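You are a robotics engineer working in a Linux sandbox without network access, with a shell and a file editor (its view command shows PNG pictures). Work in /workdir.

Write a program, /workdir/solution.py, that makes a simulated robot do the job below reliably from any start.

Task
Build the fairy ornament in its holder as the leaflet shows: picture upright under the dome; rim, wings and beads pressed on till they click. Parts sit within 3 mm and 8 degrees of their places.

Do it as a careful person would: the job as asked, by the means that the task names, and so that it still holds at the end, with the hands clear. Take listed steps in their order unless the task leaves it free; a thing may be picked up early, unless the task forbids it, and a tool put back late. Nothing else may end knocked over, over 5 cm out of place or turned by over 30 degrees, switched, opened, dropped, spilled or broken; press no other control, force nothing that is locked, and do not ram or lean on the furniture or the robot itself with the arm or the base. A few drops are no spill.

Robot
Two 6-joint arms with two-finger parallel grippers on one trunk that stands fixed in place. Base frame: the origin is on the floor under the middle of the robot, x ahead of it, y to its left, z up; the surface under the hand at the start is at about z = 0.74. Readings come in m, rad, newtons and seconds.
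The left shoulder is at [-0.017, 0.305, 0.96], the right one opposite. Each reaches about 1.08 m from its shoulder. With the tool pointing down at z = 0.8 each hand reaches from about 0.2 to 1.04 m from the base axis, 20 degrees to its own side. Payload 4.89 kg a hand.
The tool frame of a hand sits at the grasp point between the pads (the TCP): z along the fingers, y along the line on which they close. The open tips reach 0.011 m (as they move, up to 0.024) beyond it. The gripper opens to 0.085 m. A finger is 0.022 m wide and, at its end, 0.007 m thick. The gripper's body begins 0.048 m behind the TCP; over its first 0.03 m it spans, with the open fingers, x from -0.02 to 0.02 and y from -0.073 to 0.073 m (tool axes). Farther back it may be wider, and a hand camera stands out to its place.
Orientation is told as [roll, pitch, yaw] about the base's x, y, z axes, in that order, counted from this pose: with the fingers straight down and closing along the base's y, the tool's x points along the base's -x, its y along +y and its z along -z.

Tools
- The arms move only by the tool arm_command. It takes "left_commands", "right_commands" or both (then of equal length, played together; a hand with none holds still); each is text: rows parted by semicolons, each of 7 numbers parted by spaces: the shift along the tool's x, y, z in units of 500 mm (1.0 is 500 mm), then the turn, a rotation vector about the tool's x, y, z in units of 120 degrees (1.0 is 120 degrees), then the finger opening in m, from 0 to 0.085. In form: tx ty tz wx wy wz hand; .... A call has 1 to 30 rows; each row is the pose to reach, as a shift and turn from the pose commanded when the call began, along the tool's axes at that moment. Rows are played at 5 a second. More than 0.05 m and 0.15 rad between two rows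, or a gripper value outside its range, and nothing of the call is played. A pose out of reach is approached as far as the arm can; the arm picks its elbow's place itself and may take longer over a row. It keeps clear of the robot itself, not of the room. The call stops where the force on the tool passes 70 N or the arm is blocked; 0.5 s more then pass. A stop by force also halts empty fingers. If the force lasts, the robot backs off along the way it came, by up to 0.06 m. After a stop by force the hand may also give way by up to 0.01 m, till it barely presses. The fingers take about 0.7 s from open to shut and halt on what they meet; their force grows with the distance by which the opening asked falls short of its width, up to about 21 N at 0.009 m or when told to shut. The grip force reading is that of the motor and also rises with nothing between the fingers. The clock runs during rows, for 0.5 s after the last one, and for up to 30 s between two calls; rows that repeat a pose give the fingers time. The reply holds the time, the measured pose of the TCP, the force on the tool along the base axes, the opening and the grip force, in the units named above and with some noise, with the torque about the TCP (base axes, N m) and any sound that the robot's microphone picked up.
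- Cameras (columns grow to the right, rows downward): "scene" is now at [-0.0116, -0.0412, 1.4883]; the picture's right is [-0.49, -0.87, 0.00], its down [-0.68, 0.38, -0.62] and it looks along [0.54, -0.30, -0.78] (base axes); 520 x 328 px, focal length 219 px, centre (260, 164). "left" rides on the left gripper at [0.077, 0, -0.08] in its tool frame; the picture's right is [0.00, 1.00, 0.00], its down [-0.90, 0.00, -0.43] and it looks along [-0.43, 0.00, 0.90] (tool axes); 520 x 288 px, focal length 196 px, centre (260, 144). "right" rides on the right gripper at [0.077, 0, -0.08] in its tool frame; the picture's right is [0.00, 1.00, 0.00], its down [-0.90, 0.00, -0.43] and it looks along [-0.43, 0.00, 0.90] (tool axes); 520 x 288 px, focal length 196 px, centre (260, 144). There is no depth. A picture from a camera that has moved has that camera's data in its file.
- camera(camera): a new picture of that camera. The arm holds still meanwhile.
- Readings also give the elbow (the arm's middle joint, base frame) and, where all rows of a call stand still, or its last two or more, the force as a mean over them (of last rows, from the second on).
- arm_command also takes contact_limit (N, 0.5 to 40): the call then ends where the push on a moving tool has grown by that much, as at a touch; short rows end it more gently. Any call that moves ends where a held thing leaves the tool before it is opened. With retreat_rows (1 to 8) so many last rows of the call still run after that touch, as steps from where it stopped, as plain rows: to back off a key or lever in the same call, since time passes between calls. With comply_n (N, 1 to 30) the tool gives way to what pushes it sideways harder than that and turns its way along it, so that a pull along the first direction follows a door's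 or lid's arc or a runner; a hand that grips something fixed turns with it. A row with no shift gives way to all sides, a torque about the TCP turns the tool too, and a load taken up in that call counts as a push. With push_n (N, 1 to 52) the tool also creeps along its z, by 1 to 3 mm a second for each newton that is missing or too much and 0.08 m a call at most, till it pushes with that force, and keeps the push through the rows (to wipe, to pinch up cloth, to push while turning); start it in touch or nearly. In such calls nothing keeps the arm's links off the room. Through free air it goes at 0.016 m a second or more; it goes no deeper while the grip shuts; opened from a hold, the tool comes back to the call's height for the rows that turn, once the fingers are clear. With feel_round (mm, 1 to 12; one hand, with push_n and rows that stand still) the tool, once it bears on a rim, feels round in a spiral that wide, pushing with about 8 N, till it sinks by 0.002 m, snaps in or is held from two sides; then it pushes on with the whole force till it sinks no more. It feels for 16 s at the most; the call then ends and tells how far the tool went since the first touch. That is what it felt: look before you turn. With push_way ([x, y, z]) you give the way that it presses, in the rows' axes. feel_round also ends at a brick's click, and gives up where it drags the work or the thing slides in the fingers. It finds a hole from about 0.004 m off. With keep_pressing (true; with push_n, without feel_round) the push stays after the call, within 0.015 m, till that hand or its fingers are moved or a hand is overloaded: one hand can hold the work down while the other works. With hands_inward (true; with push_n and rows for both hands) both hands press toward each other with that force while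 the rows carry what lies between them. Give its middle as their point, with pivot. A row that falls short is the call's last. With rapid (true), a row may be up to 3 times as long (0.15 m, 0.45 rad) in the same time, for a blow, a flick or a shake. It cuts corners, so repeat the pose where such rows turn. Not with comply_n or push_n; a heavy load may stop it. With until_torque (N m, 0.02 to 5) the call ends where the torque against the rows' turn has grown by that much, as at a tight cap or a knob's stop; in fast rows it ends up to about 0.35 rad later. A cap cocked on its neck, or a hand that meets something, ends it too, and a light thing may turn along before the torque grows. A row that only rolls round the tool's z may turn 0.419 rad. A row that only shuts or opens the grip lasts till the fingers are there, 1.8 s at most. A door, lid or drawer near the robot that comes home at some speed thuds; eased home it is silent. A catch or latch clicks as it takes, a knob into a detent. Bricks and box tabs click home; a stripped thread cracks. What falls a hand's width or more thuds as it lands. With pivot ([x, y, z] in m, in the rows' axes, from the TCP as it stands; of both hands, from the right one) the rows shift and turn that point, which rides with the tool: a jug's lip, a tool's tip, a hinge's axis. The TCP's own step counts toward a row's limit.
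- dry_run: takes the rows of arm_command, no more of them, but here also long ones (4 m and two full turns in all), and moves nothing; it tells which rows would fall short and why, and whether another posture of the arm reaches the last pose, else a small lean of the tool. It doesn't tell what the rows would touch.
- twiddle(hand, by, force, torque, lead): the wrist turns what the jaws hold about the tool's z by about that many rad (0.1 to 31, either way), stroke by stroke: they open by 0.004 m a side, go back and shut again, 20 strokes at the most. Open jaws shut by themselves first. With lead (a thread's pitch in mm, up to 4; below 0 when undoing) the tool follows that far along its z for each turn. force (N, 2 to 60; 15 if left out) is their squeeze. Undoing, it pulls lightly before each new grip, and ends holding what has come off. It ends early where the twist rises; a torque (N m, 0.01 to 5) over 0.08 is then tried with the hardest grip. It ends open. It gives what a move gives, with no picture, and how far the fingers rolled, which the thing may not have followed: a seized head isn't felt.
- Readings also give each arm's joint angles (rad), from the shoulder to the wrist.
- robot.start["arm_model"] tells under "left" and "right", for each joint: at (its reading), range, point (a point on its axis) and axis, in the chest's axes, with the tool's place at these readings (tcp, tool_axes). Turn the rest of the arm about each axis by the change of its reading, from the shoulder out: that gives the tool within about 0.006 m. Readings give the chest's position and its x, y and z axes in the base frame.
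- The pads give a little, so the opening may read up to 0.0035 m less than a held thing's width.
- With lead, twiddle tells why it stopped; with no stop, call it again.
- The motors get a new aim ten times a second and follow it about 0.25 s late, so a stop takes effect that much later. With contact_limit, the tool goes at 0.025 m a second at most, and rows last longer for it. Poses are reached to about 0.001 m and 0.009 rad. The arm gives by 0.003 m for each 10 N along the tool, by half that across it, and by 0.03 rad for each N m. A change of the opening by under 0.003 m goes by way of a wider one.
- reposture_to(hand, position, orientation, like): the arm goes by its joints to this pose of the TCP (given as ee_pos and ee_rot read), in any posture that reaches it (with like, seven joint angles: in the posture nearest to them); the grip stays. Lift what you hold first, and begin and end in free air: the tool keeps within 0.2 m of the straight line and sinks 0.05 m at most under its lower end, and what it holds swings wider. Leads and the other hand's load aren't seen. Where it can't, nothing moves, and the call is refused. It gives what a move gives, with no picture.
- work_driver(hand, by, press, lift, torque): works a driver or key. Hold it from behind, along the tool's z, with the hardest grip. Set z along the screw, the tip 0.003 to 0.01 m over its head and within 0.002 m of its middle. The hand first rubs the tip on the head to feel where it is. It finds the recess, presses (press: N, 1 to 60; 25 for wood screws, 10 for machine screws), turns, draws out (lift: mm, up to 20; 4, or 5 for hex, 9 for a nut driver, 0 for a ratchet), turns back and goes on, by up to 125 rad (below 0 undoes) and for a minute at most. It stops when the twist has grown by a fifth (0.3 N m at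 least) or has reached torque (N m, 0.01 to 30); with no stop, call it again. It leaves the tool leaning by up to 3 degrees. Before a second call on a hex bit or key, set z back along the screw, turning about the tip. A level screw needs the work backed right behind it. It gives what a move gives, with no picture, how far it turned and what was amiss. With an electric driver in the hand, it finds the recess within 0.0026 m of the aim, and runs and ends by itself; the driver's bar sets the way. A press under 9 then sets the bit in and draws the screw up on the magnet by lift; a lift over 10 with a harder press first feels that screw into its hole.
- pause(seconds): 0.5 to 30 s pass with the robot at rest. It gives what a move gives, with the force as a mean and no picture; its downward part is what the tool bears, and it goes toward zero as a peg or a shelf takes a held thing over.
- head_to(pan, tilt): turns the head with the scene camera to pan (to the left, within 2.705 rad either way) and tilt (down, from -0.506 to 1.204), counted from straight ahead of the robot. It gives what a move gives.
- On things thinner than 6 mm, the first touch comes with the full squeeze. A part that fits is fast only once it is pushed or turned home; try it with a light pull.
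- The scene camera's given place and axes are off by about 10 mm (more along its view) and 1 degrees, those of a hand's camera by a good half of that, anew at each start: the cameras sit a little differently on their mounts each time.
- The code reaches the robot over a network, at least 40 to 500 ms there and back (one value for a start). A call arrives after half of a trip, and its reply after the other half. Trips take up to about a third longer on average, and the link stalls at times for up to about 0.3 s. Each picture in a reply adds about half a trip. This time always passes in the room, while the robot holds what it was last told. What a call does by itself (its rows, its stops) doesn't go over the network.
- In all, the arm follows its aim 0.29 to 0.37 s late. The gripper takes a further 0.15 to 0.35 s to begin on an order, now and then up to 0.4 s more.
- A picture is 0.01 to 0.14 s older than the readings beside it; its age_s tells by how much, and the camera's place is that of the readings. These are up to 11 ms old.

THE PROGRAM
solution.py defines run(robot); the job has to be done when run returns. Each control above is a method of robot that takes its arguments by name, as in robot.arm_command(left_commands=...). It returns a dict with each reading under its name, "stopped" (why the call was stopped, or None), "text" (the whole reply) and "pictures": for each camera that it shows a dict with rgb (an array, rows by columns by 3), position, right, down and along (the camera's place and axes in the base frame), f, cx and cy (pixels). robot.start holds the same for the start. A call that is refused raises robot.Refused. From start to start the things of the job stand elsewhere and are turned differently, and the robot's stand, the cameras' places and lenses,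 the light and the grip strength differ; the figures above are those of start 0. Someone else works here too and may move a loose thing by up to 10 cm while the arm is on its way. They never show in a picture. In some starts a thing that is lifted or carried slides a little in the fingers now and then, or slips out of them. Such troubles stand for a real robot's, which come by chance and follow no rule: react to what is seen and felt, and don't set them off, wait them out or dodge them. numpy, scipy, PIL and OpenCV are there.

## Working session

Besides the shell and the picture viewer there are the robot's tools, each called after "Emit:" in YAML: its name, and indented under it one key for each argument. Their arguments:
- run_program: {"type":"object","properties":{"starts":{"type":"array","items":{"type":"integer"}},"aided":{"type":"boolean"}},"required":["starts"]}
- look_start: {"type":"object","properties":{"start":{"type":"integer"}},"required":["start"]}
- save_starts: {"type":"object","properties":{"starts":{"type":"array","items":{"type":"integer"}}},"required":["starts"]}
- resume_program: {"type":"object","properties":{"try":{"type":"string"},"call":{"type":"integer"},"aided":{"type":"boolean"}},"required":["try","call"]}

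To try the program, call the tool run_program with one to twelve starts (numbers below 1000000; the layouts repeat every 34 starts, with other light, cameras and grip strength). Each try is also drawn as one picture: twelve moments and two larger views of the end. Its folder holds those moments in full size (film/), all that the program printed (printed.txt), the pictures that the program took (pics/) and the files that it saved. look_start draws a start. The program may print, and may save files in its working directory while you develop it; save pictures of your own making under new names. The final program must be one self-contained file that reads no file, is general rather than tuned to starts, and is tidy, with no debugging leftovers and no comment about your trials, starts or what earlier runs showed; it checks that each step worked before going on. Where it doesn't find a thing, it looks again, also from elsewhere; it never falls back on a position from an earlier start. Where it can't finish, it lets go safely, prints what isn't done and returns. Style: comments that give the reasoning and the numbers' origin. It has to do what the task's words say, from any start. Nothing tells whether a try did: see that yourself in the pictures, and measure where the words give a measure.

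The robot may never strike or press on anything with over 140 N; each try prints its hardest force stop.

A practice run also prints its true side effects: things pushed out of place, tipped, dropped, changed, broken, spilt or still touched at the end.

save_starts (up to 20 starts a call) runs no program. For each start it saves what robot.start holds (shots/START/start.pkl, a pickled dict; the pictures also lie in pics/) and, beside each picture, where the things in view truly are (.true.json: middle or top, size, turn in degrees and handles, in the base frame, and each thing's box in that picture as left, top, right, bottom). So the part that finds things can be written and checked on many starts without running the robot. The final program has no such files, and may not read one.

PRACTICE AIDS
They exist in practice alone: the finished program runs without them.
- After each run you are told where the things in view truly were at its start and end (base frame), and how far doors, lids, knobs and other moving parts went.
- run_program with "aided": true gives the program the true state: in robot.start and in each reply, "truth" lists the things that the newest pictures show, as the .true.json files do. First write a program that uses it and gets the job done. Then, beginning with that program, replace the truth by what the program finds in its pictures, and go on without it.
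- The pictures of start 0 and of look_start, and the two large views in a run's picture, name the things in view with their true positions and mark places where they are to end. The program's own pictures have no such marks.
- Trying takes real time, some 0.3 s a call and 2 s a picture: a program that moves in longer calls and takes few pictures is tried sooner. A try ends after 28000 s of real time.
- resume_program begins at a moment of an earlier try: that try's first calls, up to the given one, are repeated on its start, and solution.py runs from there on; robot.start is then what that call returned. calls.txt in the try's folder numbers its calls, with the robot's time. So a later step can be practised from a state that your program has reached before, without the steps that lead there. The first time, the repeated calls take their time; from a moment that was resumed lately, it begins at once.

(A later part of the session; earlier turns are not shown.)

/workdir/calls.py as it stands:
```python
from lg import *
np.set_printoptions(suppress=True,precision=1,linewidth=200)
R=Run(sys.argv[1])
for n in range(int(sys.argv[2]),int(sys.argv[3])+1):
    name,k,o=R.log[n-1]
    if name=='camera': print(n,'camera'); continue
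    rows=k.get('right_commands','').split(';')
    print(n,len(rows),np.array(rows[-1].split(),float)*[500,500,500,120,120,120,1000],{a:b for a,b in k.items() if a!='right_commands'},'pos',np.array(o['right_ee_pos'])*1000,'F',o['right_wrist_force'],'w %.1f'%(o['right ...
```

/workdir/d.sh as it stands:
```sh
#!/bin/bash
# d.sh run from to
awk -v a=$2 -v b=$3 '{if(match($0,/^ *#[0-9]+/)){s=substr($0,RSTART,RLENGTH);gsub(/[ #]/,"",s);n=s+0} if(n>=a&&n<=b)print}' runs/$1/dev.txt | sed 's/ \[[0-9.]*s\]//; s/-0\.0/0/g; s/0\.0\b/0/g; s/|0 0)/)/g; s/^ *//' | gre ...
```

```bash
cd /workdir && cat src/c_parts.py src/z_dev.py
```

```text
# ------------------------------------------------------------------------------- the parts

# Hues, their spread and the least chroma, relative to the bare table.
PINK, PURPLE, GREEN = tint(3, 14, 0.35), tint(-76, 18, 0.28), tint(165, 22, 0.28)
YELLOW, BRASS = tint(80, 6, 0.8), tint(70, 9, 0.75)
LILAC, CREAM, MOSS = tint(-45, 16, 0.25), tint(78, 6, 0.25), tint(105, 20, 0.4)
STEEP_LEANS = ((0, 0), (20, 7), (40, 8))


def greenness(colour):
    """Green less red as a share of the brightness: +0.06 on the glass, -0.04 on paper."""
    return 3 * (colour[..., 1] - colour[..., 0]) / (colour.sum(-1) + 0.05)


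def greyness(colour):
    return ramp(hue_and_strength(colour)[1], 0.4, 0.2)


def shifted(values, pixels):
    """Profiles as they read so many pixels farther out."""
    count = values.shape[1]
    return values[:, np.clip(np.arange(count) + int(4 * pixels), 0, count - 1)]


class Part:
    """A part: its shape as convex solids, how it looks, how it is held and where it goes.

    Its frame has the origin in the middle of its underside (of a wing, under the hub) and the
    axes that the holder's frame has once the part is in place.
    """
    period = 2 * np.pi      # the turn after which it looks the same
    levels = (0,)           # heights over the table at which it may lie at first
    face = 2 * MM           # the height of what the stencil shows, over the underside
    lowest = -1.0           # the outline is not traced below this, where it lies in shadow
    least_score = 0.45
    click = True
    tips = 4 * MM           # how far over its underside the fingertips stay
    grip_step = 30 * DEG    # the closing directions that are tried lie this far apart
    # The hand may lean about its closing line (degrees); the shift along the pads (mm) keeps the
    # tips' lower corner by the part's side, so that a low part still gets enough of the pads.
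    leans = ((0, 0), (0, 5), (8, 4), (16, 7), (24, 8), (32, 8))
    righting = 0.0          # the turn that it needs to come upright
    like_steel = False
    tilts = 0.2             # how far it may be found leaning on something
    entry = 7 * MM          # the height over its seat at which it meets its peg or the bezel

    def __init__(self, name, colour, solids, place):
        self.name, self.colour, self.solids, self.place = name, colour, solids, place
        self.traced = solids
        self.height = max(s[:, 2].max() for s in solids)
        self.radius = max(np.linalg.norm(s[:, :2], axis=1).max() for s in solids)

    @property
    def give(self):
        """How far each number of its pose may be off after a rough search."""
        return np.array([0.01, 0.01, 0.01, 0.5, self.tilts, self.tilts])

    def solids_at(self, p):
        return [to_world(p, solid) for solid in self.solids]

    def handles(self):
        """Where it can be gripped: the middle of the grip, the hand's yaw and the width there."""
        return [(np.zeros(2), angle, 2 * np.linalg.norm(self.half * heading(angle + np.pi / 2)))
                for angle in np.arange(0, 6.28, self.grip_step)]

    def hidden_by(self, angle):
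        """How much a grip at this angle hides it from the hand's camera, from 0 to 1."""
        return 0

    def toppled(self):
        """The other ways in which it may lie after a fall."""
        return []

    def tests(self):
        return [self.colour]

    def stencils(self, stamp, yaw):
        body = stamp.fill([hull(s[:, :2]) for s in self.solids], yaw)
        return [(body, stamp.around(body, MM, 6 * MM))]

    def search(self, views, chart, z, count, allowed=True, ignoring=()):
        """Scores and rough poses for it lying at height z, from stencils on the charted pictures."""
        stamp = Chart((0, 0), self.radius + 8 * MM, chart.cell)
        layers = [merged(views, test, chart, z + self.face, ignoring) for test in self.tests()]
        best = matches(layers, chart, lambda yaw: self.stencils(stamp, yaw),
                       np.arange(0, self.period - 1e-6, 10 * DEG), count, allowed)
        return [(score, pose(*place, z, yaw)) for score, place, yaw in best if score > self.least_score]

    def evidence(self, profiles):
        """How much each step of the profiles looks like the outline; 1 is barely enough.

        Shadows change the brightness only, so it counts for less than the colour.
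        """
        change = slope(profiles)
        change -= 0.6 * change.mean(-1, keepdims=True)
        alike = self.colour(profiles)
        leaves = shifted(alike, -1.5) - np.maximum(shifted(alike, 1.5), shifted(alike, 2.5))
        return np.linalg.norm(change, axis=-1) * ramp(leaves, 0, 0.5) / 0.04

    def backing(self, views, p):
        """What speaks for a pose besides the outline, on the scale of the outline's share."""
        return 0

    def outline(self, view, p):
        """Points of the outline in a view: in the part's frame, as pixels, outward normals."""
        rings = []
        for solid in self.traced:
            pixels = view.project(to_world(p, solid)).astype(np.float32)
            order = cv2.convexHull(pixels, returnPoints=False)[:, 0]
            rings.append((solid[np.append(order, order[0])], pixels[np.append(order, order[0])]))
        pieces = []
        for index, (points, pixels) in enumerate(rings):
            sides = np.diff(pixels, axis=0)
            run = np.append(0, np.cumsum(np.linalg.norm(sides, axis=1)))
            marks = np.arange(0, run[-1], max(1.5, run[-1] / 150))
            k = np.searchsorted(run, marks, 'right') - 1
            share = ((marks - run[k]) / np.diff(run)[k])[:, None]
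            at = pixels[k] + sides[k] * share
            # A stretch that two solids share is left to the first of them.
            free = [all(cv2.pointPolygonTest(other, tuple(map(float, u)), True) < np.sign(j - index) / 3
                        for j, (_, other) in enumerate(rings) if j != index) for u in at]
            local = points[k] * (1 - share) + points[k + 1] * share
            normals = sides[k] @ [[0, -1], [1, 0]] / np.diff(run)[k, None]
            pieces.append(np.hstack([local, normals])[free & (local[:, 2] > self.lowest)])
        points, normals = np.hsplit(np.vstack(pieces), [3])
        return points, view.project(to_world(p, points)), normals

    def sightings(self, view, p, reach):
        """Where the outline really shows: points, pixels, normals; and how many are in view."""
        points, pixels, normals = self.outline(view, p)
        profiles, steps, seen = across_edge(view, pixels, normals, reach)
        # The nearer of two equal edges is taken, and no edge counts as more than 3 times enough.
        evidence = self.evidence(profiles)
        response = 3 * np.tanh(evidence / 3) + 0.3 * np.sqrt(evidence)
        offset, height = strongest(response * (abs(steps) <= reach) * (1 - 0.02 * abs(steps)), steps)
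        keep = seen & (height > 1)
        return points[keep], (pixels + normals * offset[:, None])[keep], normals[keep], seen.sum()

    def fit(self, views, start, give, frame=None, reaches=(6, 4, 2.5, 1.5)):
        """The pose whose outline lies on the edges in the views, and the share of it that does.

        give is how far each of the pose's six numbers is expected to be off.  With a frame, the
        pose is counted in that frame.
        """
        def placed(p):
            return p if frame is None else chain(frame, p)

        def misses(p):
            world = placed(p)
            return np.concatenate([((view.project(to_world(world, points)) - found) * normals).sum(1)
                                   for view, (points, found, normals, _) in zip(views, seen)])

        def cost(change):
            # Neighbouring points err together, so each is trusted to a pixel only; far misses
            # are flattened out as belonging to something else.
            miss, knee = misses(start + change * give), reach / 4
            return np.append(np.sign(miss) * knee * np.sqrt(np.log1p((miss / knee) ** 2)), change)

        change = np.zeros(6)
        for reach in reaches:
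            seen = [self.sightings(view, placed(start + change * give), reach) for view in views]
            change = least_squares(cost, change, max_nfev=8).x
        in_view = sum(s[3] for s in seen)
        fitted = start + change * give
        # A short stretch of outline proves little, unless the part is known to be in the fingers.
        return fitted, (abs(misses(fitted)) < 0.8).sum() / max(in_view, 20 if frame is None else 10)


class Toppled(Part):
    """A part that has come to lie on another side, in a level frame of its own.

    The fingers close along that frame's y, at its origin.  Turned about y by the righting angle,
    which takes the frame's x downward, the part drops onto its underside when it is let go.
    """
    tips = 1 * MM
    tilts = 0.001

    def __init__(self, part, down, ahead, grip_at, half, righting, leans=STEEP_LEANS):
        """down, ahead and grip_at are in the frame of the upright part."""
        across = np.cross(ahead, down) / np.linalg.norm(np.cross(ahead, down))
        turn = np.array([np.cross(down, across), across, -down])
        solids = [(solid - grip_at) @ turn.T for solid in part.solids]
        floor = np.array([0, 0, np.vstack(solids)[:, 2].min()])
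        super().__init__(part.name, part.colour, [solid - floor for solid in solids], part.place)
        self.half, self.face = np.array([half, half]), self.height / 2
        self.righting, self.leans = righting, leans
        self.long = self.radius > 0.02
        for trait in ('evidence', 'lowest', 'least_score', 'like_steel'):
            setattr(self, trait, getattr(part, trait))

    def handles(self):
        """To get it out of a tight spot, it may also be held end to end, or slantwise if short."""
        flat = hull(np.vstack(self.solids)[:, :2])
        if not self.long:
            return [(middle, angle, np.ptp(flat @ heading(angle + np.pi / 2)))
                    for middle, angle, _ in super().handles()]
        a, b = flat[list(divmod(distance_matrix(flat, flat).argmax(), len(flat)))]
        return ([(np.zeros(2), angle, 2 * self.half[1]) for angle in (0, np.pi)]
                + [((a + b) / 2, np.arctan2(-x, y), np.hypot(x, y)) for x, y in (a - b, b - a)])

    def search(self, *where):
        """Stencils don't tell which way a narrow or a nearly round thing points."""
        corners = np.vstack(self.solids)
        middle = pose(*(corners.min(0) + corners.max(0))[:2] / 2)
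        return [(score, chain(chain(p, middle + pose(yaw=turn * DEG)), inverse(middle)))
                for score, p in super().search(*where) for turn in range(0, 360, 180 if self.long else 60)]

    def fit(self, views, start, give, frame=None, reaches=(10, 6, 4, 2.5, 1.5)):
        return super().fit(views, start, give, frame, reaches)


class Disc(Part):
    """One of the three oval parts.  They land flat, but may turn over as they fall off an edge."""
    period = np.pi

    def toppled(self):
        """Stood on its end, it falls onto its underside from 80 degrees or less."""
        over = copy.copy(self)
        over.solids = over.traced = self.turned_over()
        over.righting, over.leans, over.period = 112 * DEG, STEEP_LEANS, np.pi
        return [over]

    def turned_over(self):
        return [solid * (1, -1, -1) + (0, 0, self.height) for solid in self.solids]


class Oval(Disc):
    """The clay oval.  Its picture is upright with the lilac ground toward the tail."""
    half = np.array([27, 21]) * MM
    period = 2 * np.pi
    face = 6 * MM
    levels = (18 * MM, 0)       # on its drying rest, or on the table
    click = False
    tips = 1.3 * MM
    entry = 10 * MM

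    def __init__(self):
        super().__init__('oval', lambda c: np.maximum.reduce([LILAC(c), CREAM(c), MOSS(c)]),
                         [prism(ellipse(self.half), 0, self.face)], pose(z=PLATE))
        self.traced = [at_height(ellipse(self.half - 0.2 * MM), self.face)]

    def toppled(self):
        over, = super().toppled()
        over.colour = CREAM     # its back is bare clay, like its side
        return [over]

    def tests(self):
        return super().tests() if self.righting else [LILAC, YELLOW]

    def stencils(self, stamp, yaw):
        if self.righting:
            return super().stencils(stamp, yaw)
        rim = ellipse(self.half)
        ends = [stamp.fill([hull(rim[side * rim[:, 0] > 16 * MM])], yaw) for side in (-1, 1)]
        return [(end, stamp.around(end, 3 * MM, 9 * MM)) for end in ends]


class Dome(Disc):
    """The glass dome: a faint green tint, and a thin bright line round the top of its skirt."""
    half = Oval.half
    face = 6 * MM
    levels = (0, 7 * MM, 15 * MM)       # it may lean on another part or lie on it
    least_score = 0.25
    click = False
    tips = 1 * MM
    entry = Oval.entry - Oval.face

    def __init__(self):
        super().__init__('dome', self.glass, [np.vstack([
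            prism(ellipse(self.half), 0, self.face), at_height(ellipse(self.half / 2), 12 * MM)])],
            pose(z=PLATE + Oval.face))
        self.traced = [at_height(ellipse(self.half - 0.3 * MM), self.face)]

    def toppled(self):
        over, = super().toppled()
        over.traced = self.traced   # the line is at half its height
        return [over]

    @staticmethod
    def glass(image):
        smooth = cv2.GaussianBlur(image, (0, 0), 1)
        return ramp(greenness(smooth), 0.02, 0.04) * greyness(smooth)

    @staticmethod
    def thin_lines(image):
        green = np.log(cv2.GaussianBlur(image[..., 1], (0, 0), 0.5) + 0.1)
        lines = ramp(cv2.morphologyEx(green, cv2.MORPH_TOPHAT, np.ones((4, 4))), 0.03, 0.09)
        return cv2.dilate(lines, np.ones((2, 2)))

    def tests(self):
        return [self.glass, self.thin_lines]

    def stencils(self, stamp, yaw):
        inner = stamp.fill([ellipse(self.half - 2 * MM)], yaw)
        outside = stamp.around(inner, 4 * MM, 8 * MM)
        return [(inner, outside), (stamp.around(inner, 0, 2.5 * MM), outside)]

    def evidence(self, profiles):
        green = np.log(ndimage.gaussian_filter1d(profiles[..., 1], 1.5, axis=1) + 0.1)
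        line = np.minimum(green - shifted(green, -1.5), green - shifted(green, 1.5))
        bend = 2 * green - shifted(green, -1.5) - shifted(green, 1.5)
        return np.maximum(bend, 0) * ramp(line, -0.02, 0.02) / 0.06

    def backing(self, views, p):
        """The line is the same either way up, but the tint reaches past it on the skirt's side."""
        crescents = []
        for view in views:
            own, other = (view.cover([to_world(p, solid) for solid in solids])
                          for solids in (self.solids, self.turned_over()))
            usable = (own != other) & view.clear & (greyness(view.image) > 0.9)
            crescents.append([own[usable], greenness(view.image[usable])])
        own, green = np.hstack(crescents)
        # Over the table, the tinted crescent is greener than the other by about 0.02.
        return 5 * (green[own > 0].mean() - green[own == 0].mean()) if 0 < own.sum() < len(own) else 0


class Rim(Disc):
    half = np.array([33.5, 27.5]) * MM
    face = 11 * MM
    lowest = 3 * MM
    entry = Oval.entry

    def __init__(self):
        super().__init__('rim', BRASS, [prism(ellipse(self.half), 0, 15 * MM)], pose(z=PLATE))
        # The edges are rounded, so the outline shows a little inside them.
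        self.traced = [prism(ellipse(self.half - 0.7 * MM), 0, 14.5 * MM)]

    def stencils(self, stamp, yaw):
        body = stamp.fill([ellipse(self.half - MM)], yaw)
        hole = stamp.fill([ellipse(self.half - 7 * MM)], yaw)
        middle = stamp.fill([ellipse(self.half - 14 * MM)], yaw)
        return [(body - hole, middle + stamp.around(body, 3 * MM, 8 * MM))]

    def outline(self, view, p):
        """The outer outline and half of the lip: the near half, or the far one if it is below."""
        lip = at_height(ellipse(self.half - 8.2 * MM, 90), 2 * MM if self.righting else 14.5 * MM)
        pixels = view.project(to_world(p, lip))
        sides = np.roll(pixels, -1, 0) - np.roll(pixels, 1, 0)
        normals = sides @ [[0, -1], [1, 0]] / np.linalg.norm(sides, axis=1, keepdims=True)
        near = ((to_local(p, view.eye) - lip)[:, :2] * lip[:, :2]).sum(1) > 0
        return [np.vstack([outer, inner[~near if self.righting else near]])
                for outer, inner in zip(super().outline(view, p), (lip, pixels, normals))]


class Wing(Part):
    """A flat blade with a round hub, whose square hole goes on a square peg."""
    half = np.array([7.9, 7.9]) * MM
    tips = 4.7 * MM     # above the blade
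    grip_step = 15 * DEG
    # A blade is the hull of these circles (x, y, radius in mm; for the wings on the left).
    UPPER = ((0, 0, 7.9), (27.8, 29.9, 1.9), (37.8, 53.2, 3), (15, 36, 16))
    LOWER = ((0, 0, 7.9), (-12.4, 24.6, 12.1), (-30.5, 35.7, 2.8))

    def __init__(self, name, colour, circles, peg):
        side = np.sign(peg[1])
        blade = hull(*[(ellipse(r, 32) + (x, side * y)) * MM for x, y, r in circles])
        hub = np.vstack([prism(ellipse(self.half, 32), 0, 11 * MM),
                         at_height(ellipse(self.half - MM, 32), 12 * MM)])
        super().__init__(name, colour, [prism(blade, 0, 3.2 * MM), hub], pose(*peg, PLATE))
        # The blade is narrowest across this direction, and widest at its largest circle.
        self.way = min(np.arange(0, 180) * side * DEG,
                       key=lambda way: np.ptp(blade @ heading(way + np.pi / 2)))
        self.belly = np.array(max(circles, key=lambda circle: circle[2])) * (1, side, 1) * MM

    def hidden_by(self, angle):
        return (1 + np.cos(self.way - angle)) / 2

    def toppled(self):
        """Upside down, held across the blade's belly; or on an edge, held by the hub."""
        along, across, up = rotation([0, 0, self.way]).T
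        faces = ConvexHull(np.vstack(self.solids)).equations

        def face_toward(way):
            """It rests on that face of its hull which is nearest its centre of mass."""
            near = faces[faces[:, :3] @ way > 0.9]
            return near[np.argmax(near @ (*(0.6 * self.belly[:2]), 3 * MM, 1)), :3]

        spread = self.solids[0] @ across
        belly = along * (self.belly @ along) + across * (spread.max() + spread.min()) / 2
        # On edge, the pads (22 mm wide) keep as far from the blade as the tips do when upright.
        return [Toppled(self, face_toward(up), along, belly, np.ptp(spread) / 2, 108 * DEG)] + [
            Toppled(self, face_toward(side * across), -up, (self.tips + 11 * MM) * up, self.half[0],
                    55 * DEG, leans=((0, 0),)) for side in (1, -1)]


class Bead(Part):
    """A pearl bead: a short cylinder with a round top, and a round hole underneath."""
    half = np.array([7.7, 7.7]) * MM
    period = grip_step = 15 * DEG
    face = 8 * MM
    lowest = 4 * MM
    least_score = 0.3
    tips = 3.5 * MM
    tilts = 0.001           # its round outline hardly shows a lean
    like_steel = True

    def __init__(self, name, x):
        cap = [(7.5 * np.cos(a), 8 + 6.5 * np.sin(a)) for a in np.linspace(0, 80, 6) * DEG]
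        rings = [at_height(ellipse(r, 24), z) * MM for r, z in [(6.5, 0), (7.5, 1), *cap]]
        super().__init__(name, self.pearl, [np.vstack(rings)], pose(x, 0, PLATE))

    def toppled(self):
        """On its side, or rolled further onto its round top."""
        forms = []
        for angle in np.array([90, 112, 135]) * DEG:
            ahead, _, up = rotation([0, -angle, 0])
            forms.append(Toppled(self, -up, ahead, (0, 0, 8 * MM) - 2.5 * MM * ahead, self.half[0],
                                 min(angle, 100 * DEG)))
        return forms

    @staticmethod
    def pearl(image):
        """Grey and brighter than what lies around it."""
        light = np.log(image.mean(-1) + 0.1)
        around = cv2.medianBlur(np.uint8(np.clip(100 * light + 150, 0, 255)), 61) / 100 - 1.5
        return ramp(light - around, 0, 0.3) * greyness(image)

    def evidence(self, profiles):
        """In the open it is lighter than its ground; in the fingers' shadow, much darker."""
        light = profiles.mean(-1)
        darkens = -slope(np.log(light + 0.1))
        colours = slope(abs(profiles[..., 0] - profiles[..., 2]))
        lit = np.maximum(darkens, colours) * shifted(greyness(profiles), -1.5)
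        shaded = -darkens * ramp(np.maximum(shifted(light, -1.5), shifted(light, -4)), 0.5, 0.35)
        return np.maximum(np.maximum(lit, shaded), 0) / 0.04


def leaflet_steps():
    """The parts in the leaflet's order, each with its place in the holder's frame."""
    upper_left, upper_right, lower_left, lower_right = (end for end, _ in ARMS)
    return [Oval(), Dome(), Rim(),
            Wing('pink wing', PINK, Wing.UPPER, upper_left),
            Wing('purple wing', PURPLE, Wing.UPPER, upper_right),
            Wing('yellow wing', YELLOW, Wing.LOWER, lower_left),
            Wing('green wing', GREEN, Wing.LOWER, lower_right),
            *map(Bead, ('top bead', 'upper tail bead', 'lower tail bead'), BEAD_PEGS)]



# ---- development tail
import pickle,time,traceback
np.set_printoptions(suppress=True,precision=1,linewidth=200)
LOG=[]; OUT=[]
def say(*a): OUT.append(' '.join(str(x) for x in a))
def show(p): return 'None' if p is None else '(%.1f %.1f %.1f|%.1f|%.1f %.1f)'%(*(p[:3]*1000),*(p[3:]/DEG))
class Spy:
    def __init__(s,r): s.r=r; s.start=r.start; s.Refused=r.Refused; s.n=0; s.t=0
    def __getattr__(s,name):
        def call(**k):
            o=getattr(s.r,name)(**k); s.n+=1
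            LOG.append((name,k,o)); s.t=o.get('t',s.t)
            ex=[l for l in o['text'].split('\n') if not l.startswith(('t:','left','right_','chest','head','right joints','stops so far'))]
            if name!='camera' and ex: say('    #%d'%s.n,'; '.join('TOUCH' if 'changed by as' in e else e[:170] for e in ex))
            if name=='camera': say('  #%d picture'%s.n)
            return o
        return call
def spy(cls,name,fmt):
    f=getattr(cls,name)
    def g(self,*a,**k):
        t=time.process_time(); r=f(self,*a,**k); say('  ',name,fmt(self,r,*a,**k),'[%.1fs]'%(time.process_time()-t)); return r
    setattr(cls,name,g)
spy(Part,'fit',lambda s,r,v,st,*a,**k:'%s n%d %s -> %s q%.2f'%(s.name+(' T%.0f'%(s.righting/DEG) if s.righting else ''),len(v),show(st),show(r[0]),r[1]))
FITS=[]; _fit=Part.fit
def fit(s,v,st,give,frame=None,*a,**k):
    r=_fit(s,v,st,give,frame,*a,**k); FITS.append((SPY.n,s.name,st,r[0],frame,r[1],s.solids if s.righting else None)); return r
Part.fit=fit
spy(Job,'shows_on_seat',lambda s,r,*a:r)
spy(Bench,'plan',lambda s,r,*a:'pick %s w%.0f final %s put %s'%(show(r.pick),r.width*1000,r.final,show(unwound(chain(r.goal,inverse(r.held))))))
spy(Job,'lower',lambda s,r,g:'high %.1f clicked %s w %.1f off %s'%(r*1000,s.hand.clicked,s.hand.width*1000,(s.hand.pose-s.hand_for(g))[:2]*1000))
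spy(Job,'pick',lambda s,r,*a:'held %s w %.1f'%(show(s.load[1]),s.hand.width*1000))
spy(Job,'measure_holder',lambda s,r,*a:'%s mount %s foot %s'%(show(s.bench.holder),s.camera.mount*1000,show(s.bench.foot)))
spy(Job,'note_parts',lambda s,r:' '.join('%s%s'%(p[:6],show(q)) for p,q in s.lying.items()))
_print=print
def print(*a):
    say('>>',*a,'t=%.0f'%SPY.t)
    if 'in place' not in str(a[0]): _print('#%d'%SPY.n,*a)
_run=run; _init=Job.__init__
def init(s,r): global JOB; JOB=s; _init(s,r)
Job.__init__=init
def run(robot):
    global SPY
    SPY=Spy(robot)
    try: _run(SPY)
    except Exception: _print(traceback.format_exc()[-900:])
    finally:
        _print('calls',SPY.n,'t',SPY.t,'cpu %.0f'%time.process_time(),'left',len(JOB.to_do))
        open('dev.txt','w').write('\n'.join(OUT)+'\n')
        pickle.dump(dict(start=robot.start,log=LOG,fits=FITS,mount=JOB.camera.mount,bias=JOB.camera.bias,white=JOB.camera.white,holder=JOB.bench and JOB.bench.holder),open('log.pkl','wb'))
```

```bash
cd /workdir && ls runs | tail -15; cat e.sh; ./e.sh 021_start117 100 350 | cut -c1-220 | head -90
```

```text
020_start11
020_start13
020_start44
021_start102
021_start104
021_start106
021_start107
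021_start110
021_start116
021_start117
021_start118
021_start119
021_start120
021_start121
021_start123
#!/bin/bash
# e.sh run from to : events only
./d.sh $1 $2 $3 ${4:-150} | grep -vE '^fit|picture|shows_on_seat True|TOUCH$' | sed 's/final //; s/clicked //; s/stopped in row/stop/; s/(right hand)//; s/; the commanded.*//' | awk '/^plan/{p=$0;next} {if(p!=""){print p;p=""} print}'
lower high -0.3 False w 66.5 off [-0.4 -0.7]
plan pick (589.2 -479.3 763.3|-62.2) w55 True put (659.9 -320.2 784.3|0)
pick held (0.4 0 -24.3|0.1|0.1 -0.1) w 54.9
lower high 0 True w 54.9 off [-0.1  0.3]
>> the rim is in place t=263
plan pick (768.0 -72.7 768.6|-83.9) w16 True put (678.0 -277.7 789.6|-105.0)
pick held (0 0 -30.4|-255.2|0 0.1) w 15.2
#140 stop 10 : the held thing left the tool
>> the pink wing slipped out of the fingers t=297
plan pick (726.6 -196.3 768.6|-88.0) w16 True put (678.0 -277.7 789.6|-105.0)
pick held (0.4 0 -29.2|-255.0|-0.1 0.1) w 15.0
lower high 5.6 False w 15.0 off [-0.2  0.2]
#166 the right tool went since the first touch: [0002, 0008, 0053]; heard: snap; stop 3 : it sank and bears again, or is held fr
>> the pink wing is in place t=359
plan pick (716.8 -480.8 768.6|-84.5) w16 True put (678.1 -362.7 789.6|120)
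pick held (-0.2 0 -29.0|-119.9) w 15.0
lower high 5.7 False w 15.0 off [-0.   0.9]
#189 the right tool went since the first touch: [0003, 0.0001, 0008]; heard: snap; stop 3 : it sank and bears again, or is held 
>> the purple wing is in place t=408
plan pick (633.6 -549.5 768.6|-101.2) w16 True put (638.6 -279.7 789.6|-60)
pick held (0.1 0 -29.1|-300.1) w 15.1
#206 stop 10 : the held thing left the tool
>> the yellow wing slipped out of the fingers t=439
plan pick (644.5 -472.1 768.6|-66.2) w16 True put (638.6 -279.7 789.6|-60)
pick held (-0.4 0 -29.8|-299.8|0.1 0.1) w 15.7
lower high 6.9 False w 15.7 off [0.2 1.1]
#246 the right tool went since the first touch: [0, 0013, 0066]; heard: snap; stop 3 : it sank and bears again, or is held from 
>> the yellow wing is in place t=520
plan pick (809.8 -240.3 768.6|-91.0) w16 True put (638.7 -360.7 789.6|75.0)
pick held (0.8 0 -28.3|-74.9|0.2 0.1) w 15.3
lower high 6.9 False w 15.3 off [ 0.  -0.6]
#271 the right tool went since the first touch: [0, 0.0023, 0067]; heard: snap; stop 3 : it sank and bears again, or is held fro
>> the green wing is in place t=577
plan pick (479.1 -335.0 767.4|-14.3) w15 True put (707.3 -320.2 788.4|0)
pick held (-0.2 0 -27.1|0.1|0.2 0) w 15.5
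lower high 5.1 False w 15.5 off [ 0.2 -0.4]
#294 the right tool went since the first touch: [0003, 0.0003, 0007]; heard: snap; stop 3 : it sank and bears again, or is held 
>> the top bead is in place t=624
plan pick (776.0 -503.0 767.4|-0.6) w15 True put (612.5 -320.2 788.4|0)
pick held (-0.1 0 -27.9|0.2|-0.1 0) w 14.7
lower high 2.6 False w 12.3 off [0.5 0.1]
#320 the right tool went since the first touch: [0018, 0.0049, 0052]; heard: pop
lower high 1.6 False w 11.8 off [ 0.3 -0.1]
#327 the right tool went since the first touch: [0014, 0.0126, 0058]; stop 3 : it sank and bears again, or is held from two side
lower high 1.5 False w 11.8 off [0.5 0.4]
#337 the right tool went since the first touch: [0.0045, 0.0091, 0034]; heard: snap
shows_on_seat False
shows_on_seat False
>> the upper tail bead doesn't sit right t=742
>> the hand has no room at the upper tail bead t=754
>> the hand has no room at the upper tail bead t=774
```

```bash
cd /workdir && ./d.sh 021_start117 295 345 260 | cut -c1-260; python3 calls.py 021_start117 312 340 | cut -c1-330
```

```text
#297 picture
fit top bead n1 (707.3 -320.2 760.4|0) -> (708.3 -320.6 760.4|0) q1.00
shows_on_seat True
>> the top bead is in place t=624
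#299 picture
fit upper tail bead n1 (775.9 -502.2 739.4|0) -> (776.0 -503.0 739.5|-1.1) q1.00
fit upper tail bead n1 (721.9 -398.7 739.4|0) -> (721.4 -393.5 739.9|-0.6) q0.50
fit upper tail bead n1 (873.4 -382.2 739.4|10) -> (870.8 -384.5 738.8|11.1) q0.40
#301 picture
fit upper tail bead n2 (776.0 -503.0 739.5|-1.1) -> (775.8 -502.9 740.1|-1.7) q1.00
fit upper tail bead n2 (775.8 -502.9 739.4|-1.7) -> (775.8 -502.9 739.4|-1.7) q1.00
fit upper tail bead n1 (775.8 -502.9 739.4|-1.7) -> (775.6 -502.8 739.4|-1.7) q1.00
plan pick (775.8 -502.9 767.4|-1.7) w15 final True put (612.5 -320.2 788.4|0)
#304 picture
fit upper tail bead n3 (775.8 -502.9 739.4|-1.7) -> (775.8 -502.9 740.4|-0.8) q1.00
fit upper tail bead n3 (775.8 -502.9 739.4|-0.8) -> (776.0 -503.0 739.4|-0.6) q1.00
fit upper tail bead n1 (776.0 -503.0 739.4|-0.6) -> (776.6 -503.2 739.4|-0.6) q1.00
plan pick (776.0 -503.0 767.4|-0.6) w15 final True put (612.5 -320.2 788.4|0)
pick held (-0.1 0 -27.9|0.2|-0.1 0) w 14.7
#312 picture
fit upper tail bead n1 (-0.1 0 -27.9|0.2|-0.1 0) -> (-0.1 0 -27.9|0.1|-0.1 0) q0.50
fit upper tail bead n1 (-0.1 0 -27.9|0.2|-0.1 0) -> (4.0 -0.1 -23.4|-0.1|-0.1 0) q0.50
#319 TOUCH
lower high 2.6 clicked False w 12.3 off [0.5 0.1]
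#320 the right tool went since the first touch: [0018, 0.0049, 0052]; heard: pop
#322 picture
fit upper tail bead n1 (-0.1 0 -27.9|0.2|-0.1 0) -> (-0.3 0 -27.9|-0.1|-0.1 0) q0.70
fit upper tail bead n1 (-0.1 0 -27.9|0.2|-0.1 0) -> (-0.1 0 -28.2|-0.4|-0.1 0) q0.40
#326 TOUCH
lower high 1.6 clicked False w 11.8 off [ 0.3 -0.1]
#327 the right tool went since the first touch: [0014, 0.0126, 0058]; stopped in row 3 (right hand): it sank and bears again, or is held from two sides; the commanded pose is now the measured one
#329 picture
fit upper tail bead n1 (-0.2 0 -27.9|0|-0.1 0) -> (-0.9 0 -27.9|-0.1|-0.1 0) q0.40
fit upper tail bead n1 (-0.2 0 -27.9|0|-0.1 0) -> (-1.5 0 -28.7|0.2|-0.1 0) q0.40
#336 TOUCH
lower high 1.5 clicked False w 11.8 off [0.5 0.4]
#337 the right tool went since the first touch: [0.0045, 0.0091, 0034]; heard: snap
#340 picture
fit upper tail bead n1 (612.5 -320.2 760.4|0) -> (617.6 -320 760.4|0) q0.45
shows_on_seat False
#342 picture
shows_on_seat False
>> the upper tail bead doesn't sit right t=742
#344 picture
fit upper tail bead n1 (624.5 -300.7 739.4|0) -> (626.9 -302.6 740.9|4.4) q0.64
fit upper tail bead n1 (618.5 -302.2 760.4|0) -> (619.8 -304.3 759.9|6.7) q0.86
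fit upper tail bead T90 n1 (626.0 -303.7 739.4|110) -> (627.3 -306.3 744.0|124.1) q0.76
fit upper tail bead T90 n1 (628.1 -301.2 739.4|170) -> (630.8 -304.2 739.2|161.1) q0.69
fit upper tail bead T90 n1 (627.0 -298.1 739.4|230) -> (628.9 -300.2 742.7|213.5) q0.73
fit upper tail bead T90 n1 (623.7 -297.5 739.4|290) -> (622.6 -299.7 742.8|308.2) q0.63
fit upper tail bead T90 n1 (621.6 -300.1 739.4|350) -> (621.0 -303.4 741.9|372.5) q0.70
fit upper tail bead T90 n1 (622.7 -303.2 739.4|410) -> (621.4 -304.3 742.2|386.3) q0.72
fit upper tail bead T90 n1 (617.0 -305.2 760.4|70) -> (621.7 -307.3 757.9|113.7) q0.80
fit upper tail bead T90 n1 (620.2 -304.7 760.4|130) -> (622.6 -307.1 756.5|118.4) q0.88
fit upper tail bead T90 n1 (621.3 -301.6 760.4|190) -> (622.6 -307.1 757.4|123.8) q0.88
fit upper tail bead T90 n1 (619.2 -299.0 760.4|250) -> (620.3 -300.2 759.2|263.6) q0.51
fit upper tail bead T90 n1 (616.0 -299.6 760.4|310) -> (618.2 -300.5 758.1|301.0) q0.55
fit upper tail bead T90 n1 (614.8 -302.7 760.4|370) -> (616.9 -305.6 755.2|382.7) q0.74
fit upper tail bead T100 n1 (623.0 -303.7 739.4|60) -> (625.0 -306.8 740.7|75.0) q0.49
fit upper tail bead T100 n1 (627.1 -303.7 739.4|120) -> (627.7 -306.3 742.6|123.7) q0.74
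fit upper tail bead T100 n1 (629.1 -300.2 739.4|180) -> (629.1 -300.6 742.5|206.6) q0.74
fit upper tail bead T100 n1 (627.1 -296.6 739.4|240) -> (628.8 -299.5 741.4|220.5) q0.68
fit upper tail bead T100 n1 (623.0 -296.6 739.4|300) -> (623.0 -299.5 741.9|303.0) q0.70
fit upper tail bead T100 n1 (620.9 -300.2 739.4|360) -> (621.1 -303.5 743.8|374.0) q0.49
fit upper tail bead T100 n1 (615.5 -297.7 760.4|300) -> (618.3 -300.1 757.2|300.2) q0.60
fit upper tail bead T100 n1 (613.4 -301.3 760.4|360) -> (617.0 -305.4 757.6|381.1) q0.74
fit upper tail bead T100 n1 (615.5 -304.8 760.4|420) -> (621.3 -307.8 758.0|470) q0.65
fit upper tail bead T100 n1 (619.6 -304.8 760.4|480) -> (623.4 -307.0 754.6|483.1) q0.72
fit upper tail bead T100 n1 (621.6 -301.3 760.4|540) -> (624.0 -306.7 754.4|490.8) q0.70
fit upper tail bead T100 n1 (619.6 -297.7 760.4|600) -> (624.6 -300.7 755.8|578.9) q0.58
fit upper tail bead T100 n1 (621.5 -302.2 739.4|20) -> (621.4 -303.8 741.9|20.6) q0.72
fit upper tail bead T100 n1 (624.6 -304.9 739.4|80) -> (623.6 -306.6 740.8|64.9) q0.48
fit upper tail bead T100 n1 (628.5 -303.5 739.4|140) -> (628.5 -305.7 741.5|136.5) q0.68
fit upper tail bead T100 n1 (629.2 -299.4 739.4|200) -> (628.6 -300.6 742.7|208.1) q0.65
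fit upper tail bead T100 n1 (626.1 -296.7 739.4|260) -> (627.1 -298.1 740.1|256.8) q0.67
fit upper tail bead T100 n1 (622.2 -298.2 739.4|320) -> (622.1 -300.3 740.5|320.2) q0.76
fit upper tail bead T100 n1 (617.0 -299.2 760.4|290) -> (619.0 -299.4 758.5|274.2) q0.65
fit upper tail bead T100 n1 (614.3 -302.4 760.4|350) -> (616.1 -304.8 757.1|369.7) q0.64
fit upper tail bead T100 n1 (615.7 -306.3 760.4|410) -> (617.0 -306.3 756.2|391.0) q0.69
fit upper tail bead T100 n1 (619.8 -307.0 760.4|470) -> (623.3 -306.5 755.7|492.9) q0.71
fit upper tail bead T100 n1 (622.5 -303.8 760.4|530) -> (625.1 -302.2 755.9|560.4) q0.52
fit upper tail bead T100 n1 (621.0 -300 760.4|590) -> (624.7 -301.2 755.5|571.8) q0.68
312 camera
313 1 [0. 0. 0. 0. 0. 0. 0.] {} pos [ 612.3 -320.3  822.7] F [0.0, 0.4, 0.6] w 12.3 
314 8 [-0.  -0.1 26.   0.   0.   0.   0. ] {'contact_limit': 4} pos [ 613.5 -320.1  796.7] F [-0.2, 0.3, 0.2] w 12.3 
315 2 [ 0.9 -0.2 -0.6  0.   0.   0.   0. ] {} pos [ 612.5 -319.5  797.6] F [-0.4, 0.2, -0.8] w 12.3 
316 2 [-0.1 -0.8  0.3  0.   0.   0.   0. ] {} pos [ 612.1 -320.6  797.6] F [0.1, 0.6, -0.1] w 12.3 
317 2 [-0.5  0.3  0.3  0.   0.   0.   0. ] {} pos [ 612.1 -320.6  797.6] F [0.3, 0.2, 0.8] w 12.3 
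318 2 [-0.5  0.3  0.3  0.   0.   0.   0. ] {} pos [ 613.1 -320.2  796.9] F [-0.2, -0.2, 0.8] w 12.3 
319 15 [-0. -0. 13.  0.  0.  0.  0.] {'contact_limit': 4} pos [ 613.1 -320.2  790.9] F [0.1, 0.2, 0.7] w 12.3 stopped in row 10 (right hand): the force on the tool change
320 3 [0. 0. 0. 0. 0. 0. 0.] {'push_n': 8, 'feel_round': 3, 'push_way': [np.float64(-0.002999995500002025), np.float64(-0.0029999820000324003), np.float64(0.9999910000269999)]} pos [ 611.3 -315.3  785.9] F [-5.5, 2.9, 8.9] w 11.8 
321 6 [ -0.7  -4.5 -37.5   0.7  -0.8  -0.    0. ] {} pos [ 614.8 -321.7  819.9] F [-0.5, 0.5, -0.2] w 11.8 
322 camera
323 1 [-0.1  0.   0.   0.   0.  -0.1  0. ] {} pos [ 614.8 -321.7  820. ] F [0.5, 0.5, -0.9] w 11.8 
324 8 [-0.  -0.1 26.   0.   0.   0.   0. ] {'contact_limit': 4} pos [ 614.7 -321.   794.1] F [-0.8, 0.7, -0.9] w 11.8 
325 2 [ 2.   0.7 -3.2  0.   0.   0.   0. ] {} pos [ 612.7 -320.3  797.2] F [-0.2, -0.1, -1.0] w 11.8 
326 15 [-0. -0. 13.  0.  0.  0.  0.] {'contact_limit': 4} pos [ 613.  -320.4  789.9] F [1.1, 0.1, -0.5] w 11.8 stopped in row 13 (right hand): the force on the tool change
327 3 [0. 0. 0. 0. 0. 0. 0.] {'push_n': 8, 'feel_round': 3, 'push_way': [np.float64(0.009999833334166663), np.float64(0.004999729169817692), np.float64(0.9999375010677004)]} pos [ 611.3 -307.9  783.9] F [0.0, 0.2, 1.1] w 11.8 stopped in row 3 (right hand): it sank and bears again, or i
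328 6 [ -1.6 -12.1 -39.5   0.3   0.2  -0.2   0. ] {} pos [ 612.6 -319.9  823.3] F [0.2, 0.1, 0.1] w 11.8 
329 camera
330 1 [0. 0. 0. 0. 0. 0. 0.] {} pos [ 612.6 -319.9  823.3] F [0.6, 1.6, -1.1] w 11.8 
331 8 [-0.  -0.1 26.   0.   0.   0.   0. ] {'contact_limit': 4} pos [ 612.1 -320.3  797.1] F [0.0, 0.6, 0.5] w 11.8 
332 2 [-0.6  0.  -0.2  0.   0.   0.   0. ] {} pos [ 613.2 -321.   797. ] F [0.3, 0.5, -0.5] w 11.8 
333 2 [ 0.5  0.7 -0.3  0.   0.   0.   0. ] {} pos [ 613.4 -319.9  797.1] F [0.0, -0.5, 0.4] w 11.8 
334 2 [ 0.7 -0.4 -0.2  0.   0.   0.   0. ] {} pos [ 612.1 -320.4  798. ] F [-0.5, -0.4, -0.5] w 11.8 
335 2 [-0.6  0.1  0.7  0.   0.   0.   0. ] {} pos [ 613.1 -320.7  796.9] F [-0.8, -0.2, 0.4] w 11.8 
336 15 [-0. -0. 13.  0.  0.  0.  0.] {'contact_limit': 4} pos [ 613.2 -319.9  789.8] F [0.4, 0.0, 0.6] w 11.8 stopped in row 11 (right hand): the force on the tool change
337 3 [0. 0. 0. 0. 0. 0. 0.] {'push_n': 8, 'feel_round': 3, 'push_way': [np.float64(-0.0029999955000020247), np.float64(9.896139691615969e-21), np.float64(0.999995500003375)]} pos [ 617.4 -310.7  786.3] F [-5.2, 5.5, 8.1] w 11.8 
338 3 [ 0.   0.   0.   0.   0.   0.  18.8] {} pos [ 616.4 -309.6  786.1] F [-2.9, 4.7, -0.9] w 19.6 
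339 7 [  0.6   0.3 -35.    0.    0.    0.   18.8] {} pos [ 618.1 -311.9  818.8] F [1.1, 0.1, 0.6] w 19.0 
340 camera
```

```bash
cd /workdir && python3 calls.py 021_start117 304 313 | cut -c1-250; cat sf.py; python3 sf.py 021_start117 304 312 322 329 340 342
```

```text
304 camera
305 1 [-0.2 -0.  -0.  -0.  -0.  -1.  24.4] {} pos [ 776.2 -502.7  802.6] F [-0.1, 0.2, 0.2] w 24.8 
306 6 [ 0.  -0.  16.6  0.   0.   0.  24.4] {'contact_limit': 4} pos [ 776.7 -502.5  785.5] F [0.0, -0.6, -0.2] w 24.8 
307 2 [ 0.7 -0.5 -0.3  0.   0.   0.  24.4] {} pos [ 776.4 -503.3  785.5] F [0.1, 0.0, -0.1] w 24.8 
308 11 [ 0.  -0.  18.4  0.   0.   0.  24.4] {'contact_limit': 4} pos [ 776.1 -503.3  767.3] F [-0.3, 0.0, 0.0] w 24.8 
309 3 [0. 0. 0. 0. 0. 0. 0.] {} pos [ 776.1 -503.3  767.3] F [-0.2, -0.9, -0.3] w 14.7 
310 3 [ -0.   0. -35.   0.   0.   0.   0.] {} pos [ 775.7 -502.9  801.2] F [0.2, 0.1, -0.2] w 14.7 
311 11 [164.8 181.3 -20.6  -0.1   0.   -0.5   0. ] {} pos [ 612.3 -320.4  822.7] F [-0.4, -0.1, -0.5] w 12.3 
312 camera
313 1 [0. 0. 0. 0. 0. 0. 0.] {} pos [ 612.3 -320.3  822.7] F [0.0, 0.4, 0.6] w 12.3 
from lg import *
# sf.py run n1 n2 ... : last fit drawn on each picture ; nF = full picture
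R=Run(sys.argv[1]); ims=[]
for a in sys.argv[2:]:
    n=int(a.rstrip('F')); v=R.view(R.before(n)); F=[f for f in R.d['fits'] if f[0]==v.n]
    if a.endswith('F') or not F: im=cv2.resize(v.rgb[...,::-1],None,fx=300/288,fy=300/288)
    else:
        f=max(F[::-1],key=lambda f:f[5]); im=draw(form_of(f),v,f[3] if f[4] is None else chain(f[4],f[3]))
    im=im.copy(); cv2.putText(im,str(v.n),(3,15),0,.5,(255,255,255),1); ims.append(im)
rows=[[]]
for im in ims:
    if sum(i.shape[1] for i in rows[-1])+im.shape[1]>1500: rows.append([])
    rows[-1].append(im)
mont([np.hstack(r) for r in rows],'v/a.png',1,1)
```

View /workdir/v/a.png

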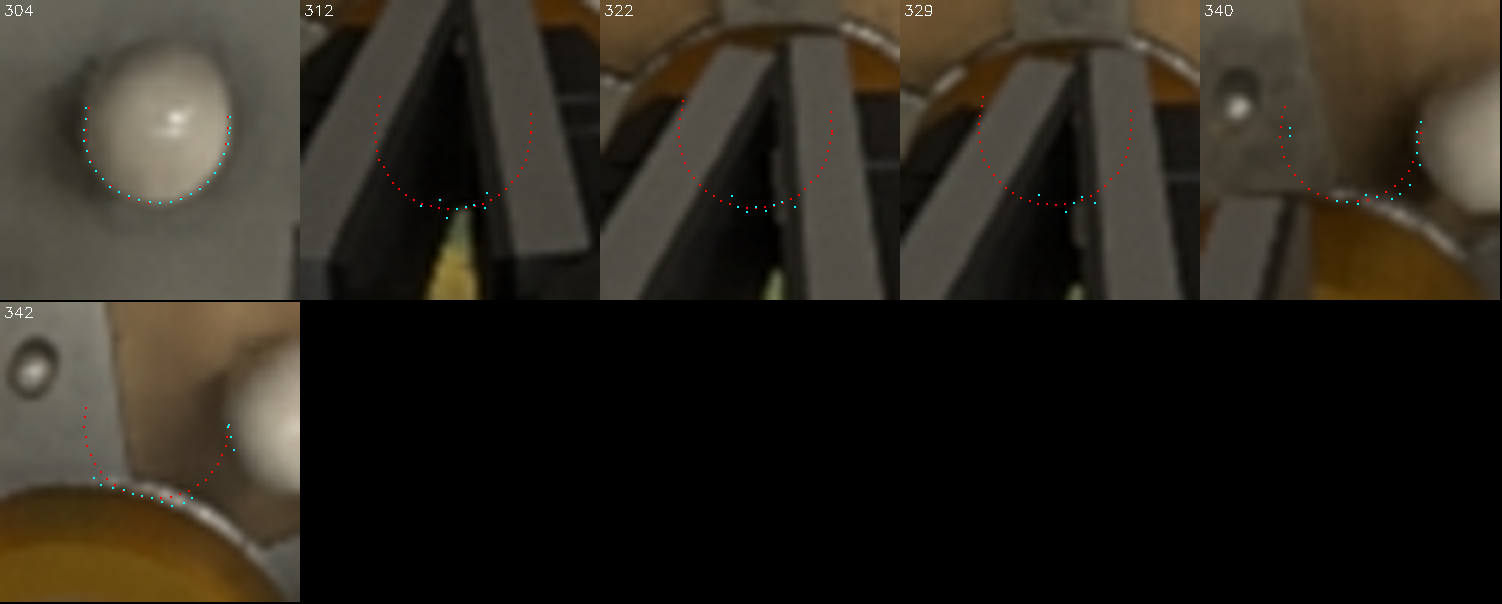

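```bash
cd /workdir && ./d.sh 021_start117 280 296 160 | grep picture; python3 sf.py 021_start117 288F 312F 322F 329F 340F 342F
```

```text
#281 picture
#288 picture
```

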